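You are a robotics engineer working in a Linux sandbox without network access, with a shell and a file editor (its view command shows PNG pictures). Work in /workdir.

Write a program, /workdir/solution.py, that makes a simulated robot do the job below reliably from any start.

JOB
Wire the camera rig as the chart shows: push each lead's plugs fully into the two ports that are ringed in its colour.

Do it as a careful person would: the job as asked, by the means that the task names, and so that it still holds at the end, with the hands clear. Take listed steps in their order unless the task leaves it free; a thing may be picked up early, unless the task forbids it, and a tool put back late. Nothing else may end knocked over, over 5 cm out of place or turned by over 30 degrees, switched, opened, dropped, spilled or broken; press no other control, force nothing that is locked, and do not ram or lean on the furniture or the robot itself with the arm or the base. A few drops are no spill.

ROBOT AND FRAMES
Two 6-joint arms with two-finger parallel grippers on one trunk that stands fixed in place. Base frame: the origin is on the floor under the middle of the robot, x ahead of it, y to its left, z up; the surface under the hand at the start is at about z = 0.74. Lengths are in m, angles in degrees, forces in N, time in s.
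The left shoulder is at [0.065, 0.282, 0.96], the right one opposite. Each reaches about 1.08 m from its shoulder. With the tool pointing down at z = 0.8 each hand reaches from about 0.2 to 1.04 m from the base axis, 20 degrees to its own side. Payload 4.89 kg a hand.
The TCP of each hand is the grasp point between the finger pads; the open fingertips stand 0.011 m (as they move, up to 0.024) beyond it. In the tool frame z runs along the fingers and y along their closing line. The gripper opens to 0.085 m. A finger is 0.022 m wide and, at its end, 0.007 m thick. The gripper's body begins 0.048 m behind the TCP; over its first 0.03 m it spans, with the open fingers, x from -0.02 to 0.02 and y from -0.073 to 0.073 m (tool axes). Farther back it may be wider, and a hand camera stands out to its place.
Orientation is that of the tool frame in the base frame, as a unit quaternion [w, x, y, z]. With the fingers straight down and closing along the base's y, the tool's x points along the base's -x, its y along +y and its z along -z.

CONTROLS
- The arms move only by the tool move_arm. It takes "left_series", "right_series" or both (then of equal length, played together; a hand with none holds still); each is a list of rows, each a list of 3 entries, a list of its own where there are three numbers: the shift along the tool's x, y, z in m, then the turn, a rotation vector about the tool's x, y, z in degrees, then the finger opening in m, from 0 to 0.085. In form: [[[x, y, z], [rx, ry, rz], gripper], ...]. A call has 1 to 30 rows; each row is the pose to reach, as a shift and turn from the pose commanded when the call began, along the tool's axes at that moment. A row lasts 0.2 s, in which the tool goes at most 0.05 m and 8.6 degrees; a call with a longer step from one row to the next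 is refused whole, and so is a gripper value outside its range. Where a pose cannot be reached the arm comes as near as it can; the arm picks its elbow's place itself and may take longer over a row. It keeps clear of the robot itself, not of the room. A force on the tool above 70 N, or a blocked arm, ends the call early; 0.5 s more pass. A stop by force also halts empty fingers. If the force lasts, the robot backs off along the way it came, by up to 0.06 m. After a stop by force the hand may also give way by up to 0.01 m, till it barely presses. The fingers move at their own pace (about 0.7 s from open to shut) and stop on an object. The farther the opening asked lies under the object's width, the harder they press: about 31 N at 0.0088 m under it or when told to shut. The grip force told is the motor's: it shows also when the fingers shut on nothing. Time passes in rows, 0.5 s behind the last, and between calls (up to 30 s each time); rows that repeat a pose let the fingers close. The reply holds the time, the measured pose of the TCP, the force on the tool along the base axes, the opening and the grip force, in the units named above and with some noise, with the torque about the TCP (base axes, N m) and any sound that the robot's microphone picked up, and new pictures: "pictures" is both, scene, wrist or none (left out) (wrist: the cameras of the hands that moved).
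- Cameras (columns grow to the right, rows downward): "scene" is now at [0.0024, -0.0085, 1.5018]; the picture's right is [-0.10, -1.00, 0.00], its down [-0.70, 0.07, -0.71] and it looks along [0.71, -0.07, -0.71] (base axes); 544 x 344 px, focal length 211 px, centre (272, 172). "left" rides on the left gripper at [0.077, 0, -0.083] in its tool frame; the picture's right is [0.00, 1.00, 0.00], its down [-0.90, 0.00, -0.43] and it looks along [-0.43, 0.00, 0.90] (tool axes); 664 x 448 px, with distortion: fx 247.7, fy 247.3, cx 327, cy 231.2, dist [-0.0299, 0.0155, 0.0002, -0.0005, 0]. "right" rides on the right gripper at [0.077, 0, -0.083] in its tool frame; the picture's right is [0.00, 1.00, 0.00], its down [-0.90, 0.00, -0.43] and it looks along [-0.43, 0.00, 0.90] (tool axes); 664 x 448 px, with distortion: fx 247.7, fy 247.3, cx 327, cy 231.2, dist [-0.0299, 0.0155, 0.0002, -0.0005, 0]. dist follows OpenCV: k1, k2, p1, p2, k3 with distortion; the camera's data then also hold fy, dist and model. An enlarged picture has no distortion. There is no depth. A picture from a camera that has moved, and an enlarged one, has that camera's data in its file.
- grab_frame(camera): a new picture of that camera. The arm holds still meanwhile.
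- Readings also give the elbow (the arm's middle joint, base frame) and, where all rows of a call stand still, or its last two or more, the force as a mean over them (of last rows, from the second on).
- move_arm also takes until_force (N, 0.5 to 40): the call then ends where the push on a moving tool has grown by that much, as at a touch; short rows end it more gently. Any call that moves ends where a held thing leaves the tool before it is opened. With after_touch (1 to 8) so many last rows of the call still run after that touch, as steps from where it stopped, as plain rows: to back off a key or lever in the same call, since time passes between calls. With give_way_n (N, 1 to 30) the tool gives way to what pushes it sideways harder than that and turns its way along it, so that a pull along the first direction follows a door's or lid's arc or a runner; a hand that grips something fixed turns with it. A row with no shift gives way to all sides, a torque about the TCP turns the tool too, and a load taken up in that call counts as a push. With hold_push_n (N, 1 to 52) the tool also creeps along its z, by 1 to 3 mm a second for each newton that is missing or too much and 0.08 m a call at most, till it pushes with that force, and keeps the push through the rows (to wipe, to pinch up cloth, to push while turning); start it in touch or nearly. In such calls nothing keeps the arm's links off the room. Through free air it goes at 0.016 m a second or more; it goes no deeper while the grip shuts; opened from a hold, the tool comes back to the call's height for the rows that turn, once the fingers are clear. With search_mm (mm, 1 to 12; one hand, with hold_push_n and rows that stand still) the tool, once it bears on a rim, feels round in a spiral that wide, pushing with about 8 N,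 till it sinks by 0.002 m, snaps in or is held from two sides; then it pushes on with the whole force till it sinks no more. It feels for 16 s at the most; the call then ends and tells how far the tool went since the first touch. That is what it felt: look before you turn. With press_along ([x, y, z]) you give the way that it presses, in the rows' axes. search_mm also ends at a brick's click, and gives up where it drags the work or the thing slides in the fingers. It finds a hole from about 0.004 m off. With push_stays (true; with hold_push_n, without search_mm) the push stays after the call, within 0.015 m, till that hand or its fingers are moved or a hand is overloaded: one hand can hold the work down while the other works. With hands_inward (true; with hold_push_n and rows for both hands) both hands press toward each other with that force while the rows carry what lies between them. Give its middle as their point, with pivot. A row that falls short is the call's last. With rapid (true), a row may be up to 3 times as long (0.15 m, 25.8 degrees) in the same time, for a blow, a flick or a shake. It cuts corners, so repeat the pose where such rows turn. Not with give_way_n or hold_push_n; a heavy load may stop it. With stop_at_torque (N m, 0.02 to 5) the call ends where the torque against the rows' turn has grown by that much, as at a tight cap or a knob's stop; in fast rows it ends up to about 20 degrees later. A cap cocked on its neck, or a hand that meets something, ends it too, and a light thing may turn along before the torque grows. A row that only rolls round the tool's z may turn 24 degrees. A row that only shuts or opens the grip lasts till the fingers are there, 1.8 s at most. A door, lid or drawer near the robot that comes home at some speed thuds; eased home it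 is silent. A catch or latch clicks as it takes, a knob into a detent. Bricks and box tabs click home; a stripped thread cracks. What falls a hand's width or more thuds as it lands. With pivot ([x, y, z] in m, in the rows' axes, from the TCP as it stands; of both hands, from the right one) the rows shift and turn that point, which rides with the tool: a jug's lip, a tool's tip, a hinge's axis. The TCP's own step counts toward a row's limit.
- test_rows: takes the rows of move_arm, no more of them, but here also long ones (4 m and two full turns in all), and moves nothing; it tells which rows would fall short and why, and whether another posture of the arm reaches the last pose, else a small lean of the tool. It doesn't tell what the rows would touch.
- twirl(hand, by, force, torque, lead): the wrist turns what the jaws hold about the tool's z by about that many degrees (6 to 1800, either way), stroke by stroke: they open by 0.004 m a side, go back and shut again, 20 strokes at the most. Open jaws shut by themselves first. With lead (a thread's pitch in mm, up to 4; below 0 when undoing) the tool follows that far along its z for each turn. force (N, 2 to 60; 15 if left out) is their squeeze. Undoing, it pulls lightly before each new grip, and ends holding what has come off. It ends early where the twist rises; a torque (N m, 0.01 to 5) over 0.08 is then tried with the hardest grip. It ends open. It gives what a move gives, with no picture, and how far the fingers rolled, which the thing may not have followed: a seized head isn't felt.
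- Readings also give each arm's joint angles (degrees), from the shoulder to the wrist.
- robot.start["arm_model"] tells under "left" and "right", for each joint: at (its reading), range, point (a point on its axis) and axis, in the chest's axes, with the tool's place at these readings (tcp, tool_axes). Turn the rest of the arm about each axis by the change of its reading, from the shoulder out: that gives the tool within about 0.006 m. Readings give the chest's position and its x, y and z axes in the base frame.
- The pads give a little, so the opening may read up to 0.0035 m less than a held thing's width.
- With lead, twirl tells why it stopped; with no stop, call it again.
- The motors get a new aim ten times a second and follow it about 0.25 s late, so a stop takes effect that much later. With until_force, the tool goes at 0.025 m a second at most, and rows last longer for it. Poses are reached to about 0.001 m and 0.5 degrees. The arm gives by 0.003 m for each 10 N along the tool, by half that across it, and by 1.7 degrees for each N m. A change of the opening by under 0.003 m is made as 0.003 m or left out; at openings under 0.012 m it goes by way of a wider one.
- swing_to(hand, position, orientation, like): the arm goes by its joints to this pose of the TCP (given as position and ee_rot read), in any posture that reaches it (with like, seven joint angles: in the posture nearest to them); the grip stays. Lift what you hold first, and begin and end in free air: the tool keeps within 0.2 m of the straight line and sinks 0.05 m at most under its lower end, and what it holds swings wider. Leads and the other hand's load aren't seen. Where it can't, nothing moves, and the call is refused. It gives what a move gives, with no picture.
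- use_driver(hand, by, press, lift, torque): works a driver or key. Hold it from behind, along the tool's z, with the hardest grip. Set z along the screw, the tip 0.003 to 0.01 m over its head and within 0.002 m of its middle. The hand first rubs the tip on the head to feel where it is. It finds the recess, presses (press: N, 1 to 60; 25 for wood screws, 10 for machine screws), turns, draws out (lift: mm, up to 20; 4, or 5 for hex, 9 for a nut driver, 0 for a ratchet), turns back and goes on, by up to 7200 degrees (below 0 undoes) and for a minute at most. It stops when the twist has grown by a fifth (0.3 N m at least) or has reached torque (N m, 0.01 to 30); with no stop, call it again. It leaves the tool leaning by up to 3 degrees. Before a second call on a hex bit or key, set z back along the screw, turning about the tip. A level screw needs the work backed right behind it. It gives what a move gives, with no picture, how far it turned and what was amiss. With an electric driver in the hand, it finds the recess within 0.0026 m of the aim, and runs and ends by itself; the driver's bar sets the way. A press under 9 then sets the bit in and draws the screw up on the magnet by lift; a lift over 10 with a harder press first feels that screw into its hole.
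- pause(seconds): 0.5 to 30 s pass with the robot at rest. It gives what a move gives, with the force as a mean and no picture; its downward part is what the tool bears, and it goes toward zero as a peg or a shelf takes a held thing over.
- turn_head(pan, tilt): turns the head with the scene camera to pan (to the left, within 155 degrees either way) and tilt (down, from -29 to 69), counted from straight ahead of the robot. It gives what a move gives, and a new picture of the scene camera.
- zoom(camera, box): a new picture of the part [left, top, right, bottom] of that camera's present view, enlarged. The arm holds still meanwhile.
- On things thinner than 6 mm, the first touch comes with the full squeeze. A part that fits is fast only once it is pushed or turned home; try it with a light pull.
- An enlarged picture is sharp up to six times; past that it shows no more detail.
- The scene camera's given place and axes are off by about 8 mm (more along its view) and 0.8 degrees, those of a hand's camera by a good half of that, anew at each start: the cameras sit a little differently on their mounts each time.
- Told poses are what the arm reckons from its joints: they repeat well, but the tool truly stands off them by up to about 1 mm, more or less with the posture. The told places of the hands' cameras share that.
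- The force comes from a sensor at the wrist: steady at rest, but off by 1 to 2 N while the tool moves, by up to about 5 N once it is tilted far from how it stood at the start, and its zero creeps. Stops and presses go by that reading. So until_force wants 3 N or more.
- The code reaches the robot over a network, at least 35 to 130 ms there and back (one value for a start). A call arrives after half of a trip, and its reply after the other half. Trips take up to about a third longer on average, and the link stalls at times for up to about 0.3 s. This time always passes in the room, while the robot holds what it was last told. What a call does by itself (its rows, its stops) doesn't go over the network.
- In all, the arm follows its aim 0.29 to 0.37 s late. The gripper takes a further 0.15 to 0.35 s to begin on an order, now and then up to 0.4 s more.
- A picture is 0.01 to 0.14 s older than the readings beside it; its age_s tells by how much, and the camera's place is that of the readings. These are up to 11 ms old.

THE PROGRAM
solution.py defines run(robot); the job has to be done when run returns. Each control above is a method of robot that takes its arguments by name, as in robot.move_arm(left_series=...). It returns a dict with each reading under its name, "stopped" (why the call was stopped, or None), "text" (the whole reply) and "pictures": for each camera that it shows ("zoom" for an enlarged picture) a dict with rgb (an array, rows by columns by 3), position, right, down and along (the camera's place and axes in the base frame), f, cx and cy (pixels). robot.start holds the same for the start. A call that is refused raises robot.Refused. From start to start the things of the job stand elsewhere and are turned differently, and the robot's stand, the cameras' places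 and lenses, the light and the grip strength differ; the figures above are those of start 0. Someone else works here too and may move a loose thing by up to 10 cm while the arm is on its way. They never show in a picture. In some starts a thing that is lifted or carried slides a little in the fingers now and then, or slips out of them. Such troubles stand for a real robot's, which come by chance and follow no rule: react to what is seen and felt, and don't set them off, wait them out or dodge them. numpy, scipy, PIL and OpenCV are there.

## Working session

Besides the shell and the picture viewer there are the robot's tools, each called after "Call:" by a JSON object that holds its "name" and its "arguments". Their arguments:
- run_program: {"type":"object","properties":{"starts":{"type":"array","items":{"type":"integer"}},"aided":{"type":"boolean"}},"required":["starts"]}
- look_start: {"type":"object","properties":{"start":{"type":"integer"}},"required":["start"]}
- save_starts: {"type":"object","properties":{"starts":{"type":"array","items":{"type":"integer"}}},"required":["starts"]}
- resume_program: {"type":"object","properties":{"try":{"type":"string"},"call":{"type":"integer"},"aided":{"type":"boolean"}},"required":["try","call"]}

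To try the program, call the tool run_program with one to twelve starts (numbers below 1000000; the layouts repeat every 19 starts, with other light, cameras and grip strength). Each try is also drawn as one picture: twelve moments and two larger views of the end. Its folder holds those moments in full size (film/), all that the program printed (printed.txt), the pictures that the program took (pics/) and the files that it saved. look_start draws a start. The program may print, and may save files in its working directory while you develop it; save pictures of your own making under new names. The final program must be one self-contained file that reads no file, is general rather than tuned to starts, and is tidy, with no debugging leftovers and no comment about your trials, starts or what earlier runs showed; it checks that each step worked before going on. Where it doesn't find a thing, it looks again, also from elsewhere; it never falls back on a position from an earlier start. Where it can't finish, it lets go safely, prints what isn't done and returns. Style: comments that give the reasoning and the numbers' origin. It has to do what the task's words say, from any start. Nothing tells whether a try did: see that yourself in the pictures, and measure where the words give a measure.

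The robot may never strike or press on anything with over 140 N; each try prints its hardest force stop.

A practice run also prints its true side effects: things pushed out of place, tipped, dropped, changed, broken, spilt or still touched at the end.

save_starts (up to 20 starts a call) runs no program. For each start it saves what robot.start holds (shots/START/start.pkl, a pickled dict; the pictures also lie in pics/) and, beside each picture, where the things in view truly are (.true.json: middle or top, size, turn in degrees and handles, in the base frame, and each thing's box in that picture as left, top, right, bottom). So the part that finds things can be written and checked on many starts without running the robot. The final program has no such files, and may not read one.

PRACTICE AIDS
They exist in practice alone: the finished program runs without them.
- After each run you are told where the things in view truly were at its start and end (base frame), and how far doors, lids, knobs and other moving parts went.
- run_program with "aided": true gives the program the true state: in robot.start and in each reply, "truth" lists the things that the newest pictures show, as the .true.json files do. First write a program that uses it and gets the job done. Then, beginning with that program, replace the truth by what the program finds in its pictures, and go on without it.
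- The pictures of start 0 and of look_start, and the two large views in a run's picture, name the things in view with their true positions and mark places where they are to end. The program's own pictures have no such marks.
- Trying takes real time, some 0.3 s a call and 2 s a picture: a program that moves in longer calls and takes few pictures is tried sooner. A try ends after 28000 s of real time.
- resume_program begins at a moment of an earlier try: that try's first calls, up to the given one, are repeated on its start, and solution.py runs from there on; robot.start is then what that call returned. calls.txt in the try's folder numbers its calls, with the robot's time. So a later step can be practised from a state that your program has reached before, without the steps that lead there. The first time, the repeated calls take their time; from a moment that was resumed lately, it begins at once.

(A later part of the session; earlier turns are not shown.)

```bash
cd /workdir; ls; wc -l src/*.py; cat src/e_run.py
```

```text
build.py
dev
pics
runs
shots
solution.py
src
src_bak_023
src_bak_028
src_bak_040
src_bak_049
start0
  155 src/a_head.py
  560 src/b_vision.py
  332 src/c_motion.py
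  589 src/d_job.py
  164 src/e_run.py
 1800 total

    # ------------------------------------------------------------ checking

    def inspect(self, keys):
        """Look at these ports. Gives how far each plug stands out, or None if there is none.

        Cords hide a part of each plug, so the views of two places of each hand are fitted
        together, and those of two more places each if some plug still seems amiss.
        """
        views, outs = [], dict.fromkeys(keys)
        for places in (((0, 50), (45, 45)), ((-25, 40), (80, 50))):
            amiss = [key for key, out in outs.items() if not self.is_home(out)]
            for hand in self.hands if amiss else ():
                hand.other.park()
                target = self.rig.pose.place([0.06, hand.sign * 0.03, 0.02])
                points = np.concatenate([around(ring + UP * 0.02, 0.025) for ring in self.rig.rings()])
                for yaw, lean in places:
                    pose = hand.viewpoint(target, -hand.sign * yaw, lean, 0.28)
                    if hand.room_for(pose, FULLY_OPEN) > 0.03:
                        hand.go(pose, FULLY_OPEN)
                        view = hand.look(points)
                        if self.rig.find(view):
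                            views.append(view)
            for key in amiss:
                out, share = self.plugs[key[0]].fit_standing(views, self.rig.home(key))
                note("standing", key, "out %.1f share %.2f of %d" % (out * 1000, share, len(views)))  #DEV
                # A plug that is there shows about half of its outline, an empty ring next to none.
                outs[key] = out if share > 0.15 * len(views) else None
        if keys and len(views) < 2:
            raise Setback("the rig's rings are not to be seen")
        return outs

    @staticmethod
    def is_home(out):
        """How far a plug stands out is seen to 0.6 mm at worst."""
        return out is not None and out < 0.0007

    def press_home(self, key, out):
        """Take a plug that stands out of its port by so much, and push it in."""
        plug = self.plugs[key[0]]
        self.rig.plugged.remove(key)
        lying = [plug.frame(np.zeros(3), np.eye(3)[0], across) for across in np.eye(3)[1:]]
        seats = ((hand, self.seat(hand, plug, key, Grasp(plug, pose, tilt, 0.021).held))
                 for tilt in (50, 60, 70) for pose in lying for hand in self.hands)
        hand, seat = next((pair for pair in seats if pair[1]), (None, None))
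        self.rig.plugged.add(key)
        if seat is None:
            raise Setback("no hand can get at the plug")
        tool, back = seat.shifted(UP * out), -0.05 * seat.R[:, 2]
        hand.go(tool.shifted(back), plug.width + 0.012)
        reached = hand.follow([tool], speed=0.05, until_force=6)
        if reached:
            hand.send([hand.aim], 0)
            hand.plug, hand.trail, hand.held = plug, [], seat.inverse() @ self.rig.home(key)
            self.push(hand, seat)           # past its catch a plug does not snap, so sight decides
        hand.let_go(plug.width + 0.012, back)
        if not reached:
            raise Setback("the fingers met something on their way to the plug")

    # ------------------------------------------------------------ the whole job

    def order(self):
        """The ports in the order in which they are wired.

        Devices go from the inside out on each side, so that no cord is dragged over a lead that
        is still to come. On the hub the flat plugs go first: they fit only two ways round, so the
        hand may have to come from the side, over ports that are still empty. The inner one leads,
        while no other cord hides it from the side, and the round ones follow from that end.
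        """
        across = {key: port[1] for key, port in self.rig.ports.items()}
        devices = [key for key in across if key[1] == "device"]
        flat = [key for key in across if key[1] == "hub" and self.plugs[key[0]].flat]
        others = [key for key in across if key not in devices + flat]
        return (sorted(devices, key=lambda key: (across[key] < 0, abs(across[key]))),
                sorted(flat, key=lambda key: abs(across[key]))
                + sorted(others, key=lambda key: abs(across[key] - across[flat[0]])))

    def wire(self, key):
        """One try at a port. A plug that stands there already is pushed on, not fetched."""
        if any(hand.popped for hand in self.hands):
            return                          # the check comes first, while that plug still lies free
        if self.in_doubt:
            self.withdraw()
            self.find_rig(self.hands[0])
        out = self.inspect([key])[key] if key in self.rig.plugged else None
        if out is None:
            self.rig.plugged.discard(key)
            if key in self.balked:
                self.balked.remove(key)
                self.lift_cord(key)
            hand = self.pick(self.plugs[key[0]], key)
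            self.find_rig(hand.other)
            self.insert(hand, key)
        elif not self.is_home(out):
            self.press_home(key, out)
        self.done.add(key)
        note("DONE", key); snapshot(self)  #DEV

    def attempt(self, what, tries, step, *arguments):
        """Try a step so many times, with empty hands each time; gives its result, or None."""
        for _ in range(tries):
            try:
                return step(*arguments)
            except Setback as setback:
                print(f"{what}: {setback}")
                note("SETBACK", what, setback)  #DEV
                self.in_doubt = True
                self.free_hands()
                if self.rig: snapshot(self)  #DEV
        return None

    def free_hands(self):
        """Put down what a hand holds; if that fails, let it go where it is."""
        for hand in self.hands if self.room else ():
            try:
                if hand.plug:
                    self.put_down(hand)
            except Setback as setback:
                note("SETBACK in put_down", setback)  #DEV
                hand.let_go(hand.gap + 0.012, UP * 0.03)
            hand.back_out()

    def work(self):
        """Do the job; gives what is not done."""
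        if not self.attempt("the survey", 3, self.survey):
            return ["the rig could not be surveyed, so nothing is wired"]
        snapshot(self)  #DEV
        wanted = []
        for row in self.order():
            wanted += row
            # A port that fails is left for a while, since a plug may lie under another lead.
            for tries in (4, 3, 2, 2):
                for key in wanted:
                    if key not in self.done:
                        self.attempt(name(key), tries, self.wire, key)
                # A cord that is caught can draw a plug out again, so all of them are looked at.
                for hand in self.hands:
                    hand.popped = False
                outs = self.attempt("the check", 2, self.inspect, self.rig.plugged)
                if outs:
                    self.done = {key for key, out in outs.items() if self.is_home(out)}
                if self.done.issuperset(wanted):
                    break
        return ([f"{name(key)} is not home" for key in self.rig.ports if key not in self.done]
                + ["the plugs could not be checked by sight"] * (outs is None))

    def withdraw(self):
        """Take both hands clear of the work."""
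        self.free_hands()
        for hand in self.hands * 2 if self.room else ():    # one may have to go before the other
            hand.park()


def name(key):
    return f"the {key[1]}'s {key[0]} plug"


def run(robot):
    job = Job(robot)
    try:
        undone = job.work()
    finally:
        job.withdraw()
    print("Not done: " + "; ".join(undone) + "." if undone else "All twelve plugs are home.")
```

```bash
cd /workdir; cat src/a_head.py src/b_vision.py
```

```text
"""Wire the camera rig: each lead goes into the two ports that are ringed in its colour.

The plugs lie flat and the ports face up, so a plug is taken by a corner of the pads with the
tool leaning about 45 degrees one way, and pushed in with the tool leaning as much the other way.
Such a grip lets the plug swivel under a side load of 2 to 3 N. That rules out feeling for the
hole, so the plug is aimed by sight: the holding hand's camera and the idle hand's camera, a
quarter turn apart, both see the plug and the rings, and so tell where the one is over the other.

The back row (the devices) is wired first and the front row (the hub) last, because the hand
reaches over the hub to get at the devices.

Lengths are in m, angles in degrees, forces in N.
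"""
import itertools

import cv2
import numpy as np
from scipy.optimize import least_squares
from scipy.spatial.transform import Rotation
from scipy.stats import theilslopes

# The teal mat's red, green and blue in a picture without a colour cast. It serves as a grey card.
MAT_COLOUR = np.array([0.708, 1.0, 0.946])

# Hue range and least saturation of each colour. With the cast taken out, the hues lie at about 5,
# 23, 46, 128, 222 and 276; glare takes orange up to 32 and yellow up to 60. The beige trays
# (saturation 0.25) and the mat (hue 171) set the limits for yellow and for green.
COLOURS = {
    "red": (-14, 13, 0.48),
    "orange": (14, 35, 0.50),
    "yellow": (37, 66, 0.48),
    "green": (95, 149, 0.33),
    "blue": (207, 243, 0.40),
    "purple": (252, 310, 0.30),
}
MAT = (150, 200, 0.15)

# The plugs, as measured in enlarged pictures: width and thickness of the body (equal where it is
# round), width and length of the metal tip. Behind the body a boot tapers to the cord.
PLUGS = {
    "blue": (0.016, 0.012, 0.012, 0.009),
    "green": (0.016, 0.012, 0.012, 0.009),
    "yellow": (0.012, 0.012, 0.0035, 0.014),
    "orange": (0.012, 0.012, 0.0035, 0.014),
    "purple": (0.012, 0.012, 0.0055, 0.010),
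    "red": (0.012, 0.012, 0.0055, 0.010),
}
BODY = 0.027
BOOT = 0.010

# The rig, as measured in pictures, in its own frame: origin amid the hub's rings, x toward the
# devices, y along the hub. The ports themselves are measured anew at each start.
RING_RADIUS = 0.015
HUB_HEIGHT = 0.0405                                        # of the hub's top over the table
RIG_BOXES = np.array([
    [[-0.041, -0.164, -0.05], [0.142, 0.164, -0.028]],     # plate
    [[-0.031, -0.132, -0.05], [0.019, 0.132, 0.0]],        # hub
    [[0.084, -0.158, -0.05], [0.132, 0.158, 0.012]],       # devices
    [[0.076, 0.005, -0.05], [0.132, 0.058, 0.018]],        # lamp
    [[0.064, 0.098, -0.05], [0.132, 0.130, 0.008]],        # lenses
    [[0.064, -0.130, -0.05], [0.132, -0.098, 0.008]],
])
CHART_FOOT = 0.165      # the chart stands no nearer than this behind the hub's rings,
CHART_LEAN = 0.33       # leans back by this much for each m of height
CHART_HEIGHT = 0.27     # and is this high

# The far corner of a nearly shut pad in the tool frame (half a finger's width, and the 0.024 m
# that the tips stand beyond the TCP), and how far behind the body's face the pads take a plug:
# from 0.016 m on, the pads' other corner stays off the port's face.
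PAD_X, PAD_Z = 0.011, 0.0235
GRIP_BACK = 0.019
FULLY_OPEN = 0.085

RIM_HEIGHT = 0.012      # of the trays' rims over the table, as measured; their floors lie at 0.004
TABLE_GUESS = 0.74      # from the task; serves only until the rings are measured
UP = np.array([0.0, 0.0, 1.0])
TOOL_DOWN = np.diag([-1.0, 1.0, -1.0])


class Setback(Exception):
    """A step did not work; the message says what was seen or felt."""


# ---------------------------------------------------------------- geometry

def unit(v):
    return v / np.linalg.norm(v, axis=-1, keepdims=True)


def turn(axis, degrees):
    return cv2.Rodrigues(np.asarray(axis, float) * np.radians(degrees))[0]


def heading(v):
    return np.degrees(np.arctan2(v[1], v[0]))


def tool_axes(yaw, lean):
    """The tool pointing down, leant toward +x by `lean`, then turned about the vertical."""
    return turn(UP, yaw) @ turn([0, 1, 0], -lean) @ TOOL_DOWN


class Pose:
    """A rigid placement: position p and axes R (as columns)."""

    def __init__(self, p=(0.0, 0.0, 0.0), R=np.eye(3)):
        self.p, self.R = np.array(p, float), np.array(R, float)

    @staticmethod
    def of(step):
        """From a shift and a rotation vector in radians."""
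        return Pose(step[:3], cv2.Rodrigues(np.array(step[3:6], float))[0])

    def __matmul__(self, other):
        return Pose(self.p + self.R @ other.p, self.R @ other.R)

    def inverse(self):
        return Pose(-self.R.T @ self.p, self.R.T)

    def place(self, points):
        return np.asarray(points) @ self.R.T + self.p

    def local(self, points):
        return (np.asarray(points) - self.p) @ self.R

    def shifted(self, shift):
        return Pose(self.p + shift, self.R)

    def step_to(self, other):
        """The shift and rotation vector, in this pose's axes, that lead to the other pose."""
        return np.r_[self.local(other.p), Rotation.from_matrix(self.R.T @ other.R).as_rotvec()]

    def gap_to(self, other):
        """Distance and angle to the other pose."""
        step = self.step_to(other)
        return np.linalg.norm(step[:3]), np.degrees(np.linalg.norm(step[3:]))

    def toward(self, other, share):
        return self @ Pose.of(self.step_to(other) * share)


def box_distance(points, low, high):
    """Signed distance of points from a box that lies along the axes."""
    beyond = np.maximum(low - points, points - high)
    return np.linalg.norm(np.maximum(beyond, 0), axis=-1) + np.minimum(beyond.max(-1), 0)


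def circle(radius, count):
    angles = np.arange(count) * 2 * np.pi / count
    return radius * np.c_[np.cos(angles), np.sin(angles), np.zeros(count)]


def around(point, reach):
    """The corners of a box that reaches so far from a point."""
    return point + reach * np.array(list(itertools.product((-1, 1), repeat=3)))


# ---------------------------------------------------------------- pictures

def sample(image, uv):
    """Bilinear values of a picture at an array of pixels; zero outside it."""
    flat = np.clip(uv.reshape(-1, 2), -9, 9999).astype(np.float32)
    padded = np.zeros((len(flat) // 1024 * 1024 + 1024, 2), np.float32)     # remap wants a 2D map
    padded[:len(flat)] = flat
    values = cv2.remap(image, padded.reshape(-1, 1024, 2), None, cv2.INTER_LINEAR)
    return values.reshape(-1, *image.shape[2:])[:len(flat)].reshape(uv.shape[:-1] + image.shape[2:])


def camera_pose(picture):
    axes = np.stack([picture["right"], picture["down"], picture["along"]], 1)
    return Pose(picture["position"], Rotation.from_matrix(axes).as_matrix())


def colour_gains(picture):
    """The gains that take out a camera's colour cast, from a picture of the table.

    Whatever the cast, the mat is the least red of the large things, and fills over an eighth.
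    """
    pixels = cv2.blur(picture["rgb"].astype(np.float32), (5, 5)).reshape(-1, 3)
    pixels = pixels[pixels.min(1) > 40]
    tints = pixels / pixels[:, 1:2]
    rough = np.median(tints[tints[:, 0] < np.percentile(tints[:, 0], 12)], 0)
    mat = np.median(tints[np.linalg.norm(tints / rough - 1, axis=1) < 0.08], 0)
    return (MAT_COLOUR / mat).astype(np.float32)


class View:
    """A picture without distortion, and where it was taken from."""

    def __init__(self, picture, camera, gains, mount_error):
        self.camera = camera
        self.rgb = picture["rgb"].astype(np.float32) / 255
        true = np.where(self.rgb > 0.99, 1, np.minimum(self.rgb * gains, 1))    # burnt out stays so
        self.hsv = cv2.cvtColor(cv2.GaussianBlur(true, (0, 0), 0.6), cv2.COLOR_RGB2HSV)
        self.told = camera_pose(picture)
        self.pose = self.told @ mount_error
        self.f = picture["f"]
        self.centre = np.array([picture["cx"], picture["cy"]]) - 0.5    # to pixel indices
        self.size = np.array(self.rgb.shape[1::-1])
        self.masks = {}

    def project(self, points, pose=None):
        seen = (pose or self.pose).local(points)
        return seen[..., :2] / np.maximum(seen[..., 2:], 1e-3) * self.f + self.centre

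    def rays(self, uv):
        flat = (np.asarray(uv) - self.centre) / self.f
        return unit(np.concatenate([flat, np.ones_like(flat[..., :1])], -1) @ self.pose.R.T)

    def at_height(self, uv, z):
        rays = self.rays(uv)
        return self.pose.p + rays * (z - self.pose.p[2]) / np.minimum(rays[..., 2:], -1e-3)

    def pixels_per_m(self, point):
        return self.f / self.pose.local(point)[2]

    def shows(self, uv, margin=0):
        return np.all((uv > margin) & (uv < self.size - 1 - margin), -1)

    def mask(self, colour, pale=False):
        """Where the picture has the colour; with `pale`, down to a saturation of 0.2."""
        if (colour, pale) not in self.masks:
            low, high, saturation = COLOURS.get(colour, MAT)
            hue, sat, value = np.moveaxis(self.hsv, -1, 0)
            # Black parts have a random hue, so some absolute colourfulness is asked for too; less of
            # the mat, which is dull in a shadow.
            vivid = (sat > (0.2 if pale else saturation)) & (sat * value > (0.06 if colour in COLOURS else 0.025))
            fits = vivid & ((hue - low) % 360 <= high - low)
            self.masks[colour, pale] = fits.astype(np.float32)
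        return self.masks[colour, pale]

    def without(self, image, solids):
        """The image with zeros where it shows the solids, each given by its corners."""
        image = image.copy()
        for points in solids:
            if self.pose.local(points)[:, 2].min() > 0.02:
                hull = cv2.convexHull(np.round(self.project(points)).astype(np.int32))
                cv2.fillConvexPoly(image, hull, 0)
        return image

    def from_above(self, image, middle, reach, cell):
        """The image laid on the level plane through `middle`, and the place of each cell."""
        steps = np.arange(-reach, reach, cell)
        grid = middle + np.stack(np.meshgrid(steps, steps, [0.0], indexing="ij"), -1)[:, :, 0]
        return sample(image, self.project(grid)), grid

    def edges(self, mask, uv, normals, reach):
        """Where the mask's colour ends along each outward normal, within `reach` pixels of uv."""
        steps = np.arange(-np.ceil(reach) - 3, np.ceil(reach) + 3.1, 0.5)
        inside = sample(mask, uv[:, None] + steps[:, None] * normals[:, None])
        sums = np.cumsum(inside, 1)
        drop = (2 * sums[:, 6:-6] - sums[:, :-12] - sums[:, 12:]) / 6      # 3 px before - after
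        best = np.argmax(drop - 0.2 * np.abs(steps[6:-6]) / reach, 1)
        rough = uv + (steps[6:-6][best] + 0.25)[:, None] * normals
        # The mask's border depends on its thresholds. The true edge lies where the blur has mixed
        # the colours of both sides equally; the sum of the inner colour's shares finds that place.
        across = np.arange(-3.5, 3.6, 0.5)
        profile = sample(self.rgb, rough[:, None] + across[:, None] * normals[:, None])
        inner, outer = profile[:, :2].mean(1), profile[:, -2:].mean(1)
        contrast = np.maximum(np.sum((inner - outer) ** 2, 1), 1e-6)
        share = np.einsum("nkc,nc->nk", profile - outer[:, None], inner - outer) / contrast[:, None]
        offset = np.clip(share, 0, 1).sum(1) * 0.5 - 3.75
        found = (drop[np.arange(len(uv)), best] > 0.7) & self.shows(rough, 4)
        return rough + offset[:, None] * normals, found


# ---------------------------------------------------------------- the rig

def ring_blobs(view, z):
    """Colour and middle of each blob that would be a round ring if it lay at height z."""
    blobs = []
    for colour in COLOURS:
        mask = cv2.morphologyEx(view.mask(colour).astype(np.uint8), cv2.MORPH_CLOSE, np.ones((3, 3)))
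        for contour in cv2.findContours(mask, cv2.RETR_EXTERNAL, cv2.CHAIN_APPROX_NONE)[0]:
            if len(contour) < 16:
                continue
            flat = view.at_height(contour[:, 0], z)[:, :2].astype(np.float32)
            middle, sides, _ = cv2.minAreaRect(flat)
            filled = cv2.contourArea(flat) > 0.6 * sides[0] * sides[1]      # a disc fills 0.79
            if filled and 1.35 * RING_RADIUS < min(sides) and max(sides) < 2.8 * RING_RADIUS:
                blobs.append((colour, np.array([*middle, z])))
    return blobs


def ring_rows(blobs):
    """The hub's and the devices' rings among the blobs, by (colour, row), or None.

    Of each colour the hub's ring is the nearest to the robot and the device's the next: the
    chart's dots lie behind both. Both rows have to come out straight.
    """
    if not blobs:
        return None
    middle = np.median([point for _, point in blobs], 0)
    rings = {}
    for colour in COLOURS:
        points = [p for c, p in blobs if c == colour and np.linalg.norm(p - middle) < 0.25]
        if len(points) < 2:
            return None
        rings[colour, "hub"], rings[colour, "device"] = sorted(points, key=lambda p: p[0])[:2]
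    for row in ("hub", "device"):
        points = np.array([rings[colour, row][:2] for colour in COLOURS])
        if np.linalg.svd(points - points.mean(0))[1][1] > 0.03:
            return None
    return rings


def ring_likeness(view, colour, guess, reach):
    """How much each place within `reach` of `guess` looks like a ring's middle, and those places."""
    radii = np.hypot(*np.mgrid[-19:20, -19:20]) * 0.001
    inside = (radii > 0.008) & (radii < RING_RADIUS - 0.0005)      # the port itself is dark
    outside = (radii > RING_RADIUS + 0.001) & (radii < 0.019)
    flat, grid = view.from_above(view.mask(colour), guess, reach + 0.019, 0.001)
    scores = cv2.filter2D(flat, -1, inside / inside.sum() - outside / outside.sum())
    return scores[19:-19, 19:-19], grid[19:-19, 19:-19]


def ring_middle(view, colour, guess, reach):
    """The pixel at the middle of the ring within `reach` of `guess`; None if it does not show."""
    scores, grid = ring_likeness(view, colour, guess, reach)
    if scores.max() < 0.3:
        return None
    middle = grid[np.unravel_index(scores.argmax(), scores.shape)]
    pixel, scale = view.project(middle), view.pixels_per_m(middle)
    rim = view.project(middle + circle(RING_RADIUS, 40)) - pixel
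    along = unit(np.roll(rim, -1, 0) - np.roll(rim, 1, 0))
    normals = along[:, ::-1] * [1, -1]
    normals *= np.sign(np.sum(normals * rim))
    seen, found = view.edges(view.mask(colour), pixel + rim, normals, max(2, 0.0025 * scale))
    # Shift and size are fitted to the rim; what plugs and cords hide of it is weighed out. The
    # size has to be free, since blur and colour cast swell or shrink a ring by about 1 %.
    terms = np.c_[normals, np.sum(normals * rim, 1)][found]
    offsets = np.sum(normals * (seen - pixel - rim), 1)[found]
    noise, step = max(0.25, 0.00012 * scale), np.zeros(3)
    for slack in (8, 4, 2, 1, 1, 1):
< truncated lines 335-459 >
...) in zip(likeness, corners))
            if total.max() > most:
                cell = np.unravel_index(total.argmax(), total.shape)
                self.pose, most = turned.shifted([cell[0] / 1000 - 0.15, cell[1] / 1000 - 0.15, 0]), total.max()
        note("find %.1f" % most, (before.step_to(self.pose) * [1000, 1000, 0, 0, 0, 57.3])[[0, 1, 5]].round(1))  #DEV
        self.most = most  #DEV
        if most > 2.5 and self.register([view]):
            return True
        self.pose = before
        return False


# ---------------------------------------------------------------- the plugs

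class Plug:
    """The shape of a colour's plugs.

    In a plug's frame the origin is the middle of the face that meets the port, z runs along
    the tip and y across the wider side.
    """

    def __init__(self, colour):
        self.colour = colour
        self.width, self.thickness, tip_width, self.tip = PLUGS[colour]
        self.flat = self.width > self.thickness
        if self.flat:                       # a box whose edges are rounded by 1.5 mm
            size = np.array([self.thickness, self.width, BODY])
            ball = unit(np.array([d for d in itertools.product((-1, 0, 1), repeat=3) if any(d)]))
            body = (around(-UP * BODY / 2, size / 2 - 0.0015)[:, None] + ball * 0.0015).reshape(-1, 3)
            tip = around(UP * self.tip / 2, np.array([0.0045, tip_width, self.tip]) / 2)
        else:
            body = np.r_[circle(self.width / 2, 32), circle(self.width / 2, 32) - BODY * UP]
            tip = np.r_[circle(tip_width / 2, 12), circle(tip_width / 2, 12) + self.tip * UP]
        boot = np.r_[circle(0.004, 16) - BODY * UP, circle(0.00275, 16) - (BODY + BOOT) * UP]
        self.parts = [body, boot, tip]
        # A flat pattern (along, across) for the rough search: what is coloured, and what is not.
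        side = self.width / 2 + (0.0035 if self.flat else 0.0025)
        self.coloured = np.array(
            [(s, t) for s in np.linspace(-0.002, 0.002 - BODY, 6) for t in (-0.004, 0, 0.004)]
            + [(-BODY - s, 0) for s in (0.002, 0.004, 0.006, 0.008, 0.010, 0.012)])
        self.plain = np.array(
            [(s, t) for s in np.linspace(-0.002, 0.002 - BODY, 6) for t in (-side, side)]
            + [(s, t) for s in (0.004, 0.007) for t in (-0.004, 0, 0.004)]
            + [(-BODY - s, t) for s in (0.005, 0.008) for t in (-0.006, 0.006)])

    @staticmethod
    def frame(face, axis, across):
        across = unit(across - axis * (across @ axis))
        return Pose(face, np.c_[np.cross(across, axis), across, axis])

    def mask(self, view):
        """Where a view has this colour. A flat face may mirror a lamp, and is then pale all over."""
        return view.mask(self.colour, pale=self.flat)

    def likeness(self, views, faces, axes, hand=None):
        """For each guess, how well the pattern fits the colour: 1 at best, 0 for no likeness."""
        total = 0
        for view in views:
            sides = unit(np.cross(axes, faces - view.pose.p))
            shares = []
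            for pattern in (self.coloured, self.plain):
                points = (faces[:, None] + pattern[:, :1] * axes[:, None]
                          + pattern[:, 1:] * sides[:, None])
                values = sample(self.mask(view), view.project(points))
                free = ~hand.hides(view, points) if hand else np.ones(values.shape)
                shares.append((values * free).sum(1) / np.maximum(free.sum(1), len(pattern) / 2))
            total = total + shares[0] - shares[1]
        return total / len(views)

    def search(self, views, middles, axes, hand=None, fixed=np.zeros(3)):
        """The best of the guesses at the body's middle and axis, improved by random steps that
        have no part along `fixed`. Gives the face's middle and the axis."""
        dice = np.random.default_rng(0)
        for spread in (1.0, 0.7, 0.45, 0.3, 0.15, 0):
            scores = self.likeness(views, middles + axes * BODY / 2, axes, hand)
            kept = np.repeat(np.argsort(-scores)[:30], 30)
            steps = dice.normal(size=(2, len(kept), 3)) * spread
            steps -= (steps @ fixed)[..., None] * fixed
            steps[:, ::30] = 0
            middles, axes = middles[kept] + steps[0] * 0.002, unit(axes[kept] + steps[1] * 0.15)
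        return middles[0] + axes[0] * BODY / 2, axes[0]

    def outline(self, view, pose, hand, floor):
        """Points of the body's and the boot's silhouette that should show, and their normals."""
        corners = [view.project(pose.place(part)).astype(np.float32) for part in self.parts]
        hulls = [cv2.convexHull(uv, returnPoints=False)[:, 0] for uv in corners]
        scale = view.pixels_per_m(pose.p)
        points, normals = [], []
        for number in (0, 1):
            ring = np.r_[hulls[number], hulls[number][:1]]
            uv, solid = corners[number][ring], self.parts[number][ring]
            run = np.r_[0, np.cumsum(np.linalg.norm(np.diff(uv, axis=0), axis=1))]
            stops = np.arange(0, run[-1], 0.001 * scale)
            on_part = np.stack([np.interp(stops, run, column) for column in solid.T], 1)
            pixels = view.project(pose.place(on_part))
            ahead, behind = unit(np.roll(pixels, -1, 0) - pixels), unit(pixels - np.roll(pixels, 1, 0))
            outward = unit(ahead + behind)[:, ::-1] * [1, -1]
            outward *= np.sign(np.sum(outward * (pixels - pixels.mean(0))))
            # Corners are blurred, the cord leaves the boot's end, and the parts cover each other.
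            keep = (np.sum(ahead * behind, 1) > 0.8) & (on_part[:, 2] > 0.001 - BODY - BOOT)
            for other in [1 - number] + [2] * int(pose.local(view.pose.p)[2] > 0):
                hull = corners[other][hulls[other]]
                keep &= [cv2.pointPolygonTest(hull, tuple(p), True) < -0.0006 * scale for p in pixels]
            keep &= view.shows(pixels, 4) & (pose.place(on_part)[:, 2] > floor)
            if hand and view.camera == hand.side:       # its sides are lost among the pads
                keep &= (on_part[:, 2] > -0.002) & (np.abs(outward[:, 0]) < 0.5)
            elif hand:
                keep &= ~hand.hides(view, pose.place(on_part))
            points.append(on_part[keep])
            normals.append(outward[keep])
        return np.concatenate(points), np.concatenate(normals)

    def fit(self, views, pose, freedom, hand=None, slack=0.0, floor=0.0):
        """Fit the pose to the edges in the views; also gives the share of each outline that fits.

        The rows of `freedom` are the steps that the pose may take, each of a likely size. The
        first view may be off against the others by about `slack`. Edges under the height `floor`
        are left out.
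        """
        slacks = np.r_[slack * views[0].pixels_per_m(pose.p), np.zeros(len(views) - 1)]
        shift = np.zeros(2)
        for reach in (0.003, 0.0018, 0.001, 0.0007):
            marks, counts = [], []
            for view, off in zip(views, slacks):
                points, normals = self.outline(view, pose, hand, floor)
                scale = view.pixels_per_m(pose.p)
                seen, found = view.edges(self.mask(view), view.project(pose.place(points)) + off * shift,
                                         normals, max(2, reach * scale))
                marks.append((points[found], seen[found], normals[found] / (scale * 0.0002)))
                counts.append(len(points))
            if sum(len(points) for points, _, _ in marks) < 6:
                return pose, np.zeros(len(views))

            def errors(x):
                moved = pose @ Pose.of(x[2:] @ freedom)
                return np.concatenate([
                    np.sum((view.project(moved.place(points)) + off * x[:2] - seen) * normals, 1)
                    for view, off, (points, seen, normals) in zip(views, slacks, marks)])

            def misfit(x):                  # Cauchy's loss, so that false edges count for little
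                size = max(1, reach / 0.0008)
                scaled = errors(x) / size
                return np.r_[x[:2] * 2, x[2:], size * np.sign(scaled) * np.sqrt(np.log1p(scaled ** 2))]

            x = least_squares(misfit, np.r_[shift, np.zeros(len(freedom))], max_nfev=15).x
            good = np.abs(errors(x)) < 2
            pose, shift = pose @ Pose.of(x[2:] @ freedom), x[:2]
        good = np.split(good, np.cumsum([len(points) for points, _, _ in marks])[:-1])
        self.last = marks, good, counts  #DEV
        return pose, np.array([g.sum() for g in good]) / np.maximum(counts, 25)

    def fit_held(self, views, hand, held):
        """The pose of the plug between the pads, where it was last known to be `held`.

        The first view is the holding hand's own. The plug may have slid and swivelled, but only
        in the pads' plane, and that shows in the other views, which are from the side.
        """
        closing = hand.tool.R[:, 1]
        tool = hand.tool.shifted(hand.middle(views[0]) * closing)
        dice, count = np.random.default_rng(0), 4000
        spread = dice.choice([0.15, 0.4, 1], (count, 1)) * [1, 0, 1]
        middles = held.place(-UP * BODY / 2) * [1, 0, 1] + dice.normal(size=(count, 3)) * spread * 0.008
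        axes = unit(held.R[:, 2] + dice.normal(size=(count, 3)) * spread * 0.6)
        found = self.search(views, tool.place(middles), axes @ tool.R.T, hand, closing)
        fits = []                           # a cord in front can mislead the search, hence two starts
        for face, axis in (found, (tool.place(held.p * [1, 0, 1]), tool.R @ held.R[:, 2])):
            pose = self.frame(face, axis, closing if abs(held.R[1, 1]) > 0.7 else np.cross(closing, axis))
            across = closing @ pose.R
            freedom = np.array([[*np.cross(across, UP) * 0.004, 0, 0, 0], [*UP * 0.004, 0, 0, 0],
                                [0, 0, 0, *across * 0.15]])
            fits.append(self.fit(views, pose, freedom, hand))
        pose, shares = max(fits, key=lambda fit: fit[1].sum())
        return pose, shares[1:].sum()

    def fit_lying(self, views, middle, table):
        """The pose of a loose plug that the first view shows in the direction of `middle`."""
        dice, count = np.random.default_rng(0), 12000
        # Most lie level on the table or a tray; some lie higher, or lean on something.
        raised = dice.random(count) < 0.5
        heights = table + np.where(raised, dice.uniform(0.006, 0.06, count), 0.009)
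        ray = middle - views[0].pose.p
        middles = views[0].pose.p + np.outer((heights - views[0].pose.p[2]) / ray[2], ray)
        middles[:, :2] += dice.normal(size=(count, 2)) * 0.003
        yaws = dice.uniform(0, 2 * np.pi, count)
        axes = unit(np.c_[np.cos(yaws), np.sin(yaws), raised * dice.normal(size=count) * 0.6])
        face, axis = self.search(views, middles, axes)
        level = self.frame(face, axis, np.cross(UP, axis))
        rolls = (0, 90, 45, 135) if self.flat else (0,)
        freedom = np.diag([0.004] * 3 + [0.15, 0.15, 0.3])[:6 if self.flat else 5]
        slack = 0.0007 * (len(views) > 1)           # two postures of the arm agree to about that
        fits = [self.fit(views, level @ Pose(R=turn(UP, roll)), freedom, slack=slack) for roll in rolls]
        pose, shares = max(fits, key=lambda fit: fit[1].sum())
        return pose, shares.min()

    def fit_standing(self, views, home):
        """How far a plug stands out of its port, and how many outlines' worth of edges say so."""
        views = [view for view in views if view.shows(view.project(home.p + UP * BODY), 20)]
        if not views:
            return 0, 0
        freedom = np.diag([0.0001, 0.0001, 0.002, 0.003, 0.003, 0.01])
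        # The body's lower end is left out: the ring's edge, of the same colour, would be taken for it.
        fits = [self.fit(views, home.shifted(UP * out), freedom, floor=home.p[2] + out + 0.003)
                for out in np.arange(0, self.tip, 0.003)]
        pose, shares = max(fits, key=lambda fit: fit[1].sum())
        # Blur swells a plug: one that is home is seen 0.4 mm out, a flat one 0.9 mm.
        return pose.p[2] - home.p[2] - (0.0009 if self.flat else 0.0004), shares.sum()

    def blobs(self, view, middle, reach, hidden):
        """Middles of the blobs near `middle` that are as thick as a body, the likeliest first.

        What lies behind the `hidden` solids is left out.
        """
        flat, grid = view.from_above(view.without(self.mask(view), hidden), middle, reach, 0.001)
        disc = cv2.getStructuringElement(cv2.MORPH_ELLIPSE, (8, 8))      # a cord is 4 mm thick
        thick = cv2.morphologyEx((flat > 0.5).astype(np.uint8), cv2.MORPH_OPEN, disc)
        count, labels = cv2.connectedComponents(thick)
        body_area, blobs = self.width * BODY * 1e6, []
        for label in range(1, count):
            cells = grid[labels == label]
            if 0.25 * body_area < len(cells) < 3.5 * body_area:
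                blobs.append((abs(np.log(len(cells) / body_area)), cells.mean(0)))
        return [point for _, point in sorted(blobs, key=lambda blob: blob[0])]


class Fingers:
    """Two fingers as they stand: where their own camera sees them, and what they hide."""

    def __init__(self, side, tool, gap):
        self.side, self.tool, self.gap = side, tool, gap

    def middle(self, view):
        """How far along the closing line their own camera sees their plane of symmetry.

        The plug's own edges do not serve for this, because the pads mirror its colour.
        """
        step, half = 0.00005, round((self.gap / 2 + 0.009) / 0.00005)
        across = np.arange(-half - 40, half + 41) * step
        points = [[(PAD_X, y, z) for y in across] for z in np.arange(0.004, 0.021, 0.0005)]
        strip = cv2.GaussianBlur(sample(view.rgb, view.project(self.tool.place(points))), (0, 0), 3)
        edges = np.sqrt(np.linalg.norm(np.gradient(strip, axis=1), axis=2)).mean(0)
        windows = [edges[n:n + 2 * half + 1] for n in range(81)]
        self.scores = [np.corrcoef(window, window[::-1])[0, 1] for window in windows]  #DEV
        return (np.argmax([np.corrcoef(window, window[::-1])[0, 1] for window in windows]) - 40) * step

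    def hides(self, view, points):
        if view.camera == self.side:        # a hand's own camera looks along the gap
            return np.zeros(points.shape[:-1], bool)
        eye, points = self.tool.local(view.pose.p), self.tool.local(points)
        hidden = np.zeros(points.shape[:-1], bool)
        # Through both faces of the nearer finger: its corners are rounded by 3 mm, and 1.2 mm
        # more are left for the blur.
        core = np.array([PAD_X, PAD_Z]) - 0.003
        for depth in (0.0, 0.007):
            y = np.sign(eye[1]) * (self.gap / 2 + depth)
            met = points + (eye - points) * ((y - points[..., 1:2]) / (eye[1] - points[..., 1:2]))
            hidden |= box_distance(met[..., ::2], [-core[0], -1], core) < 0.0042
        return hidden
```

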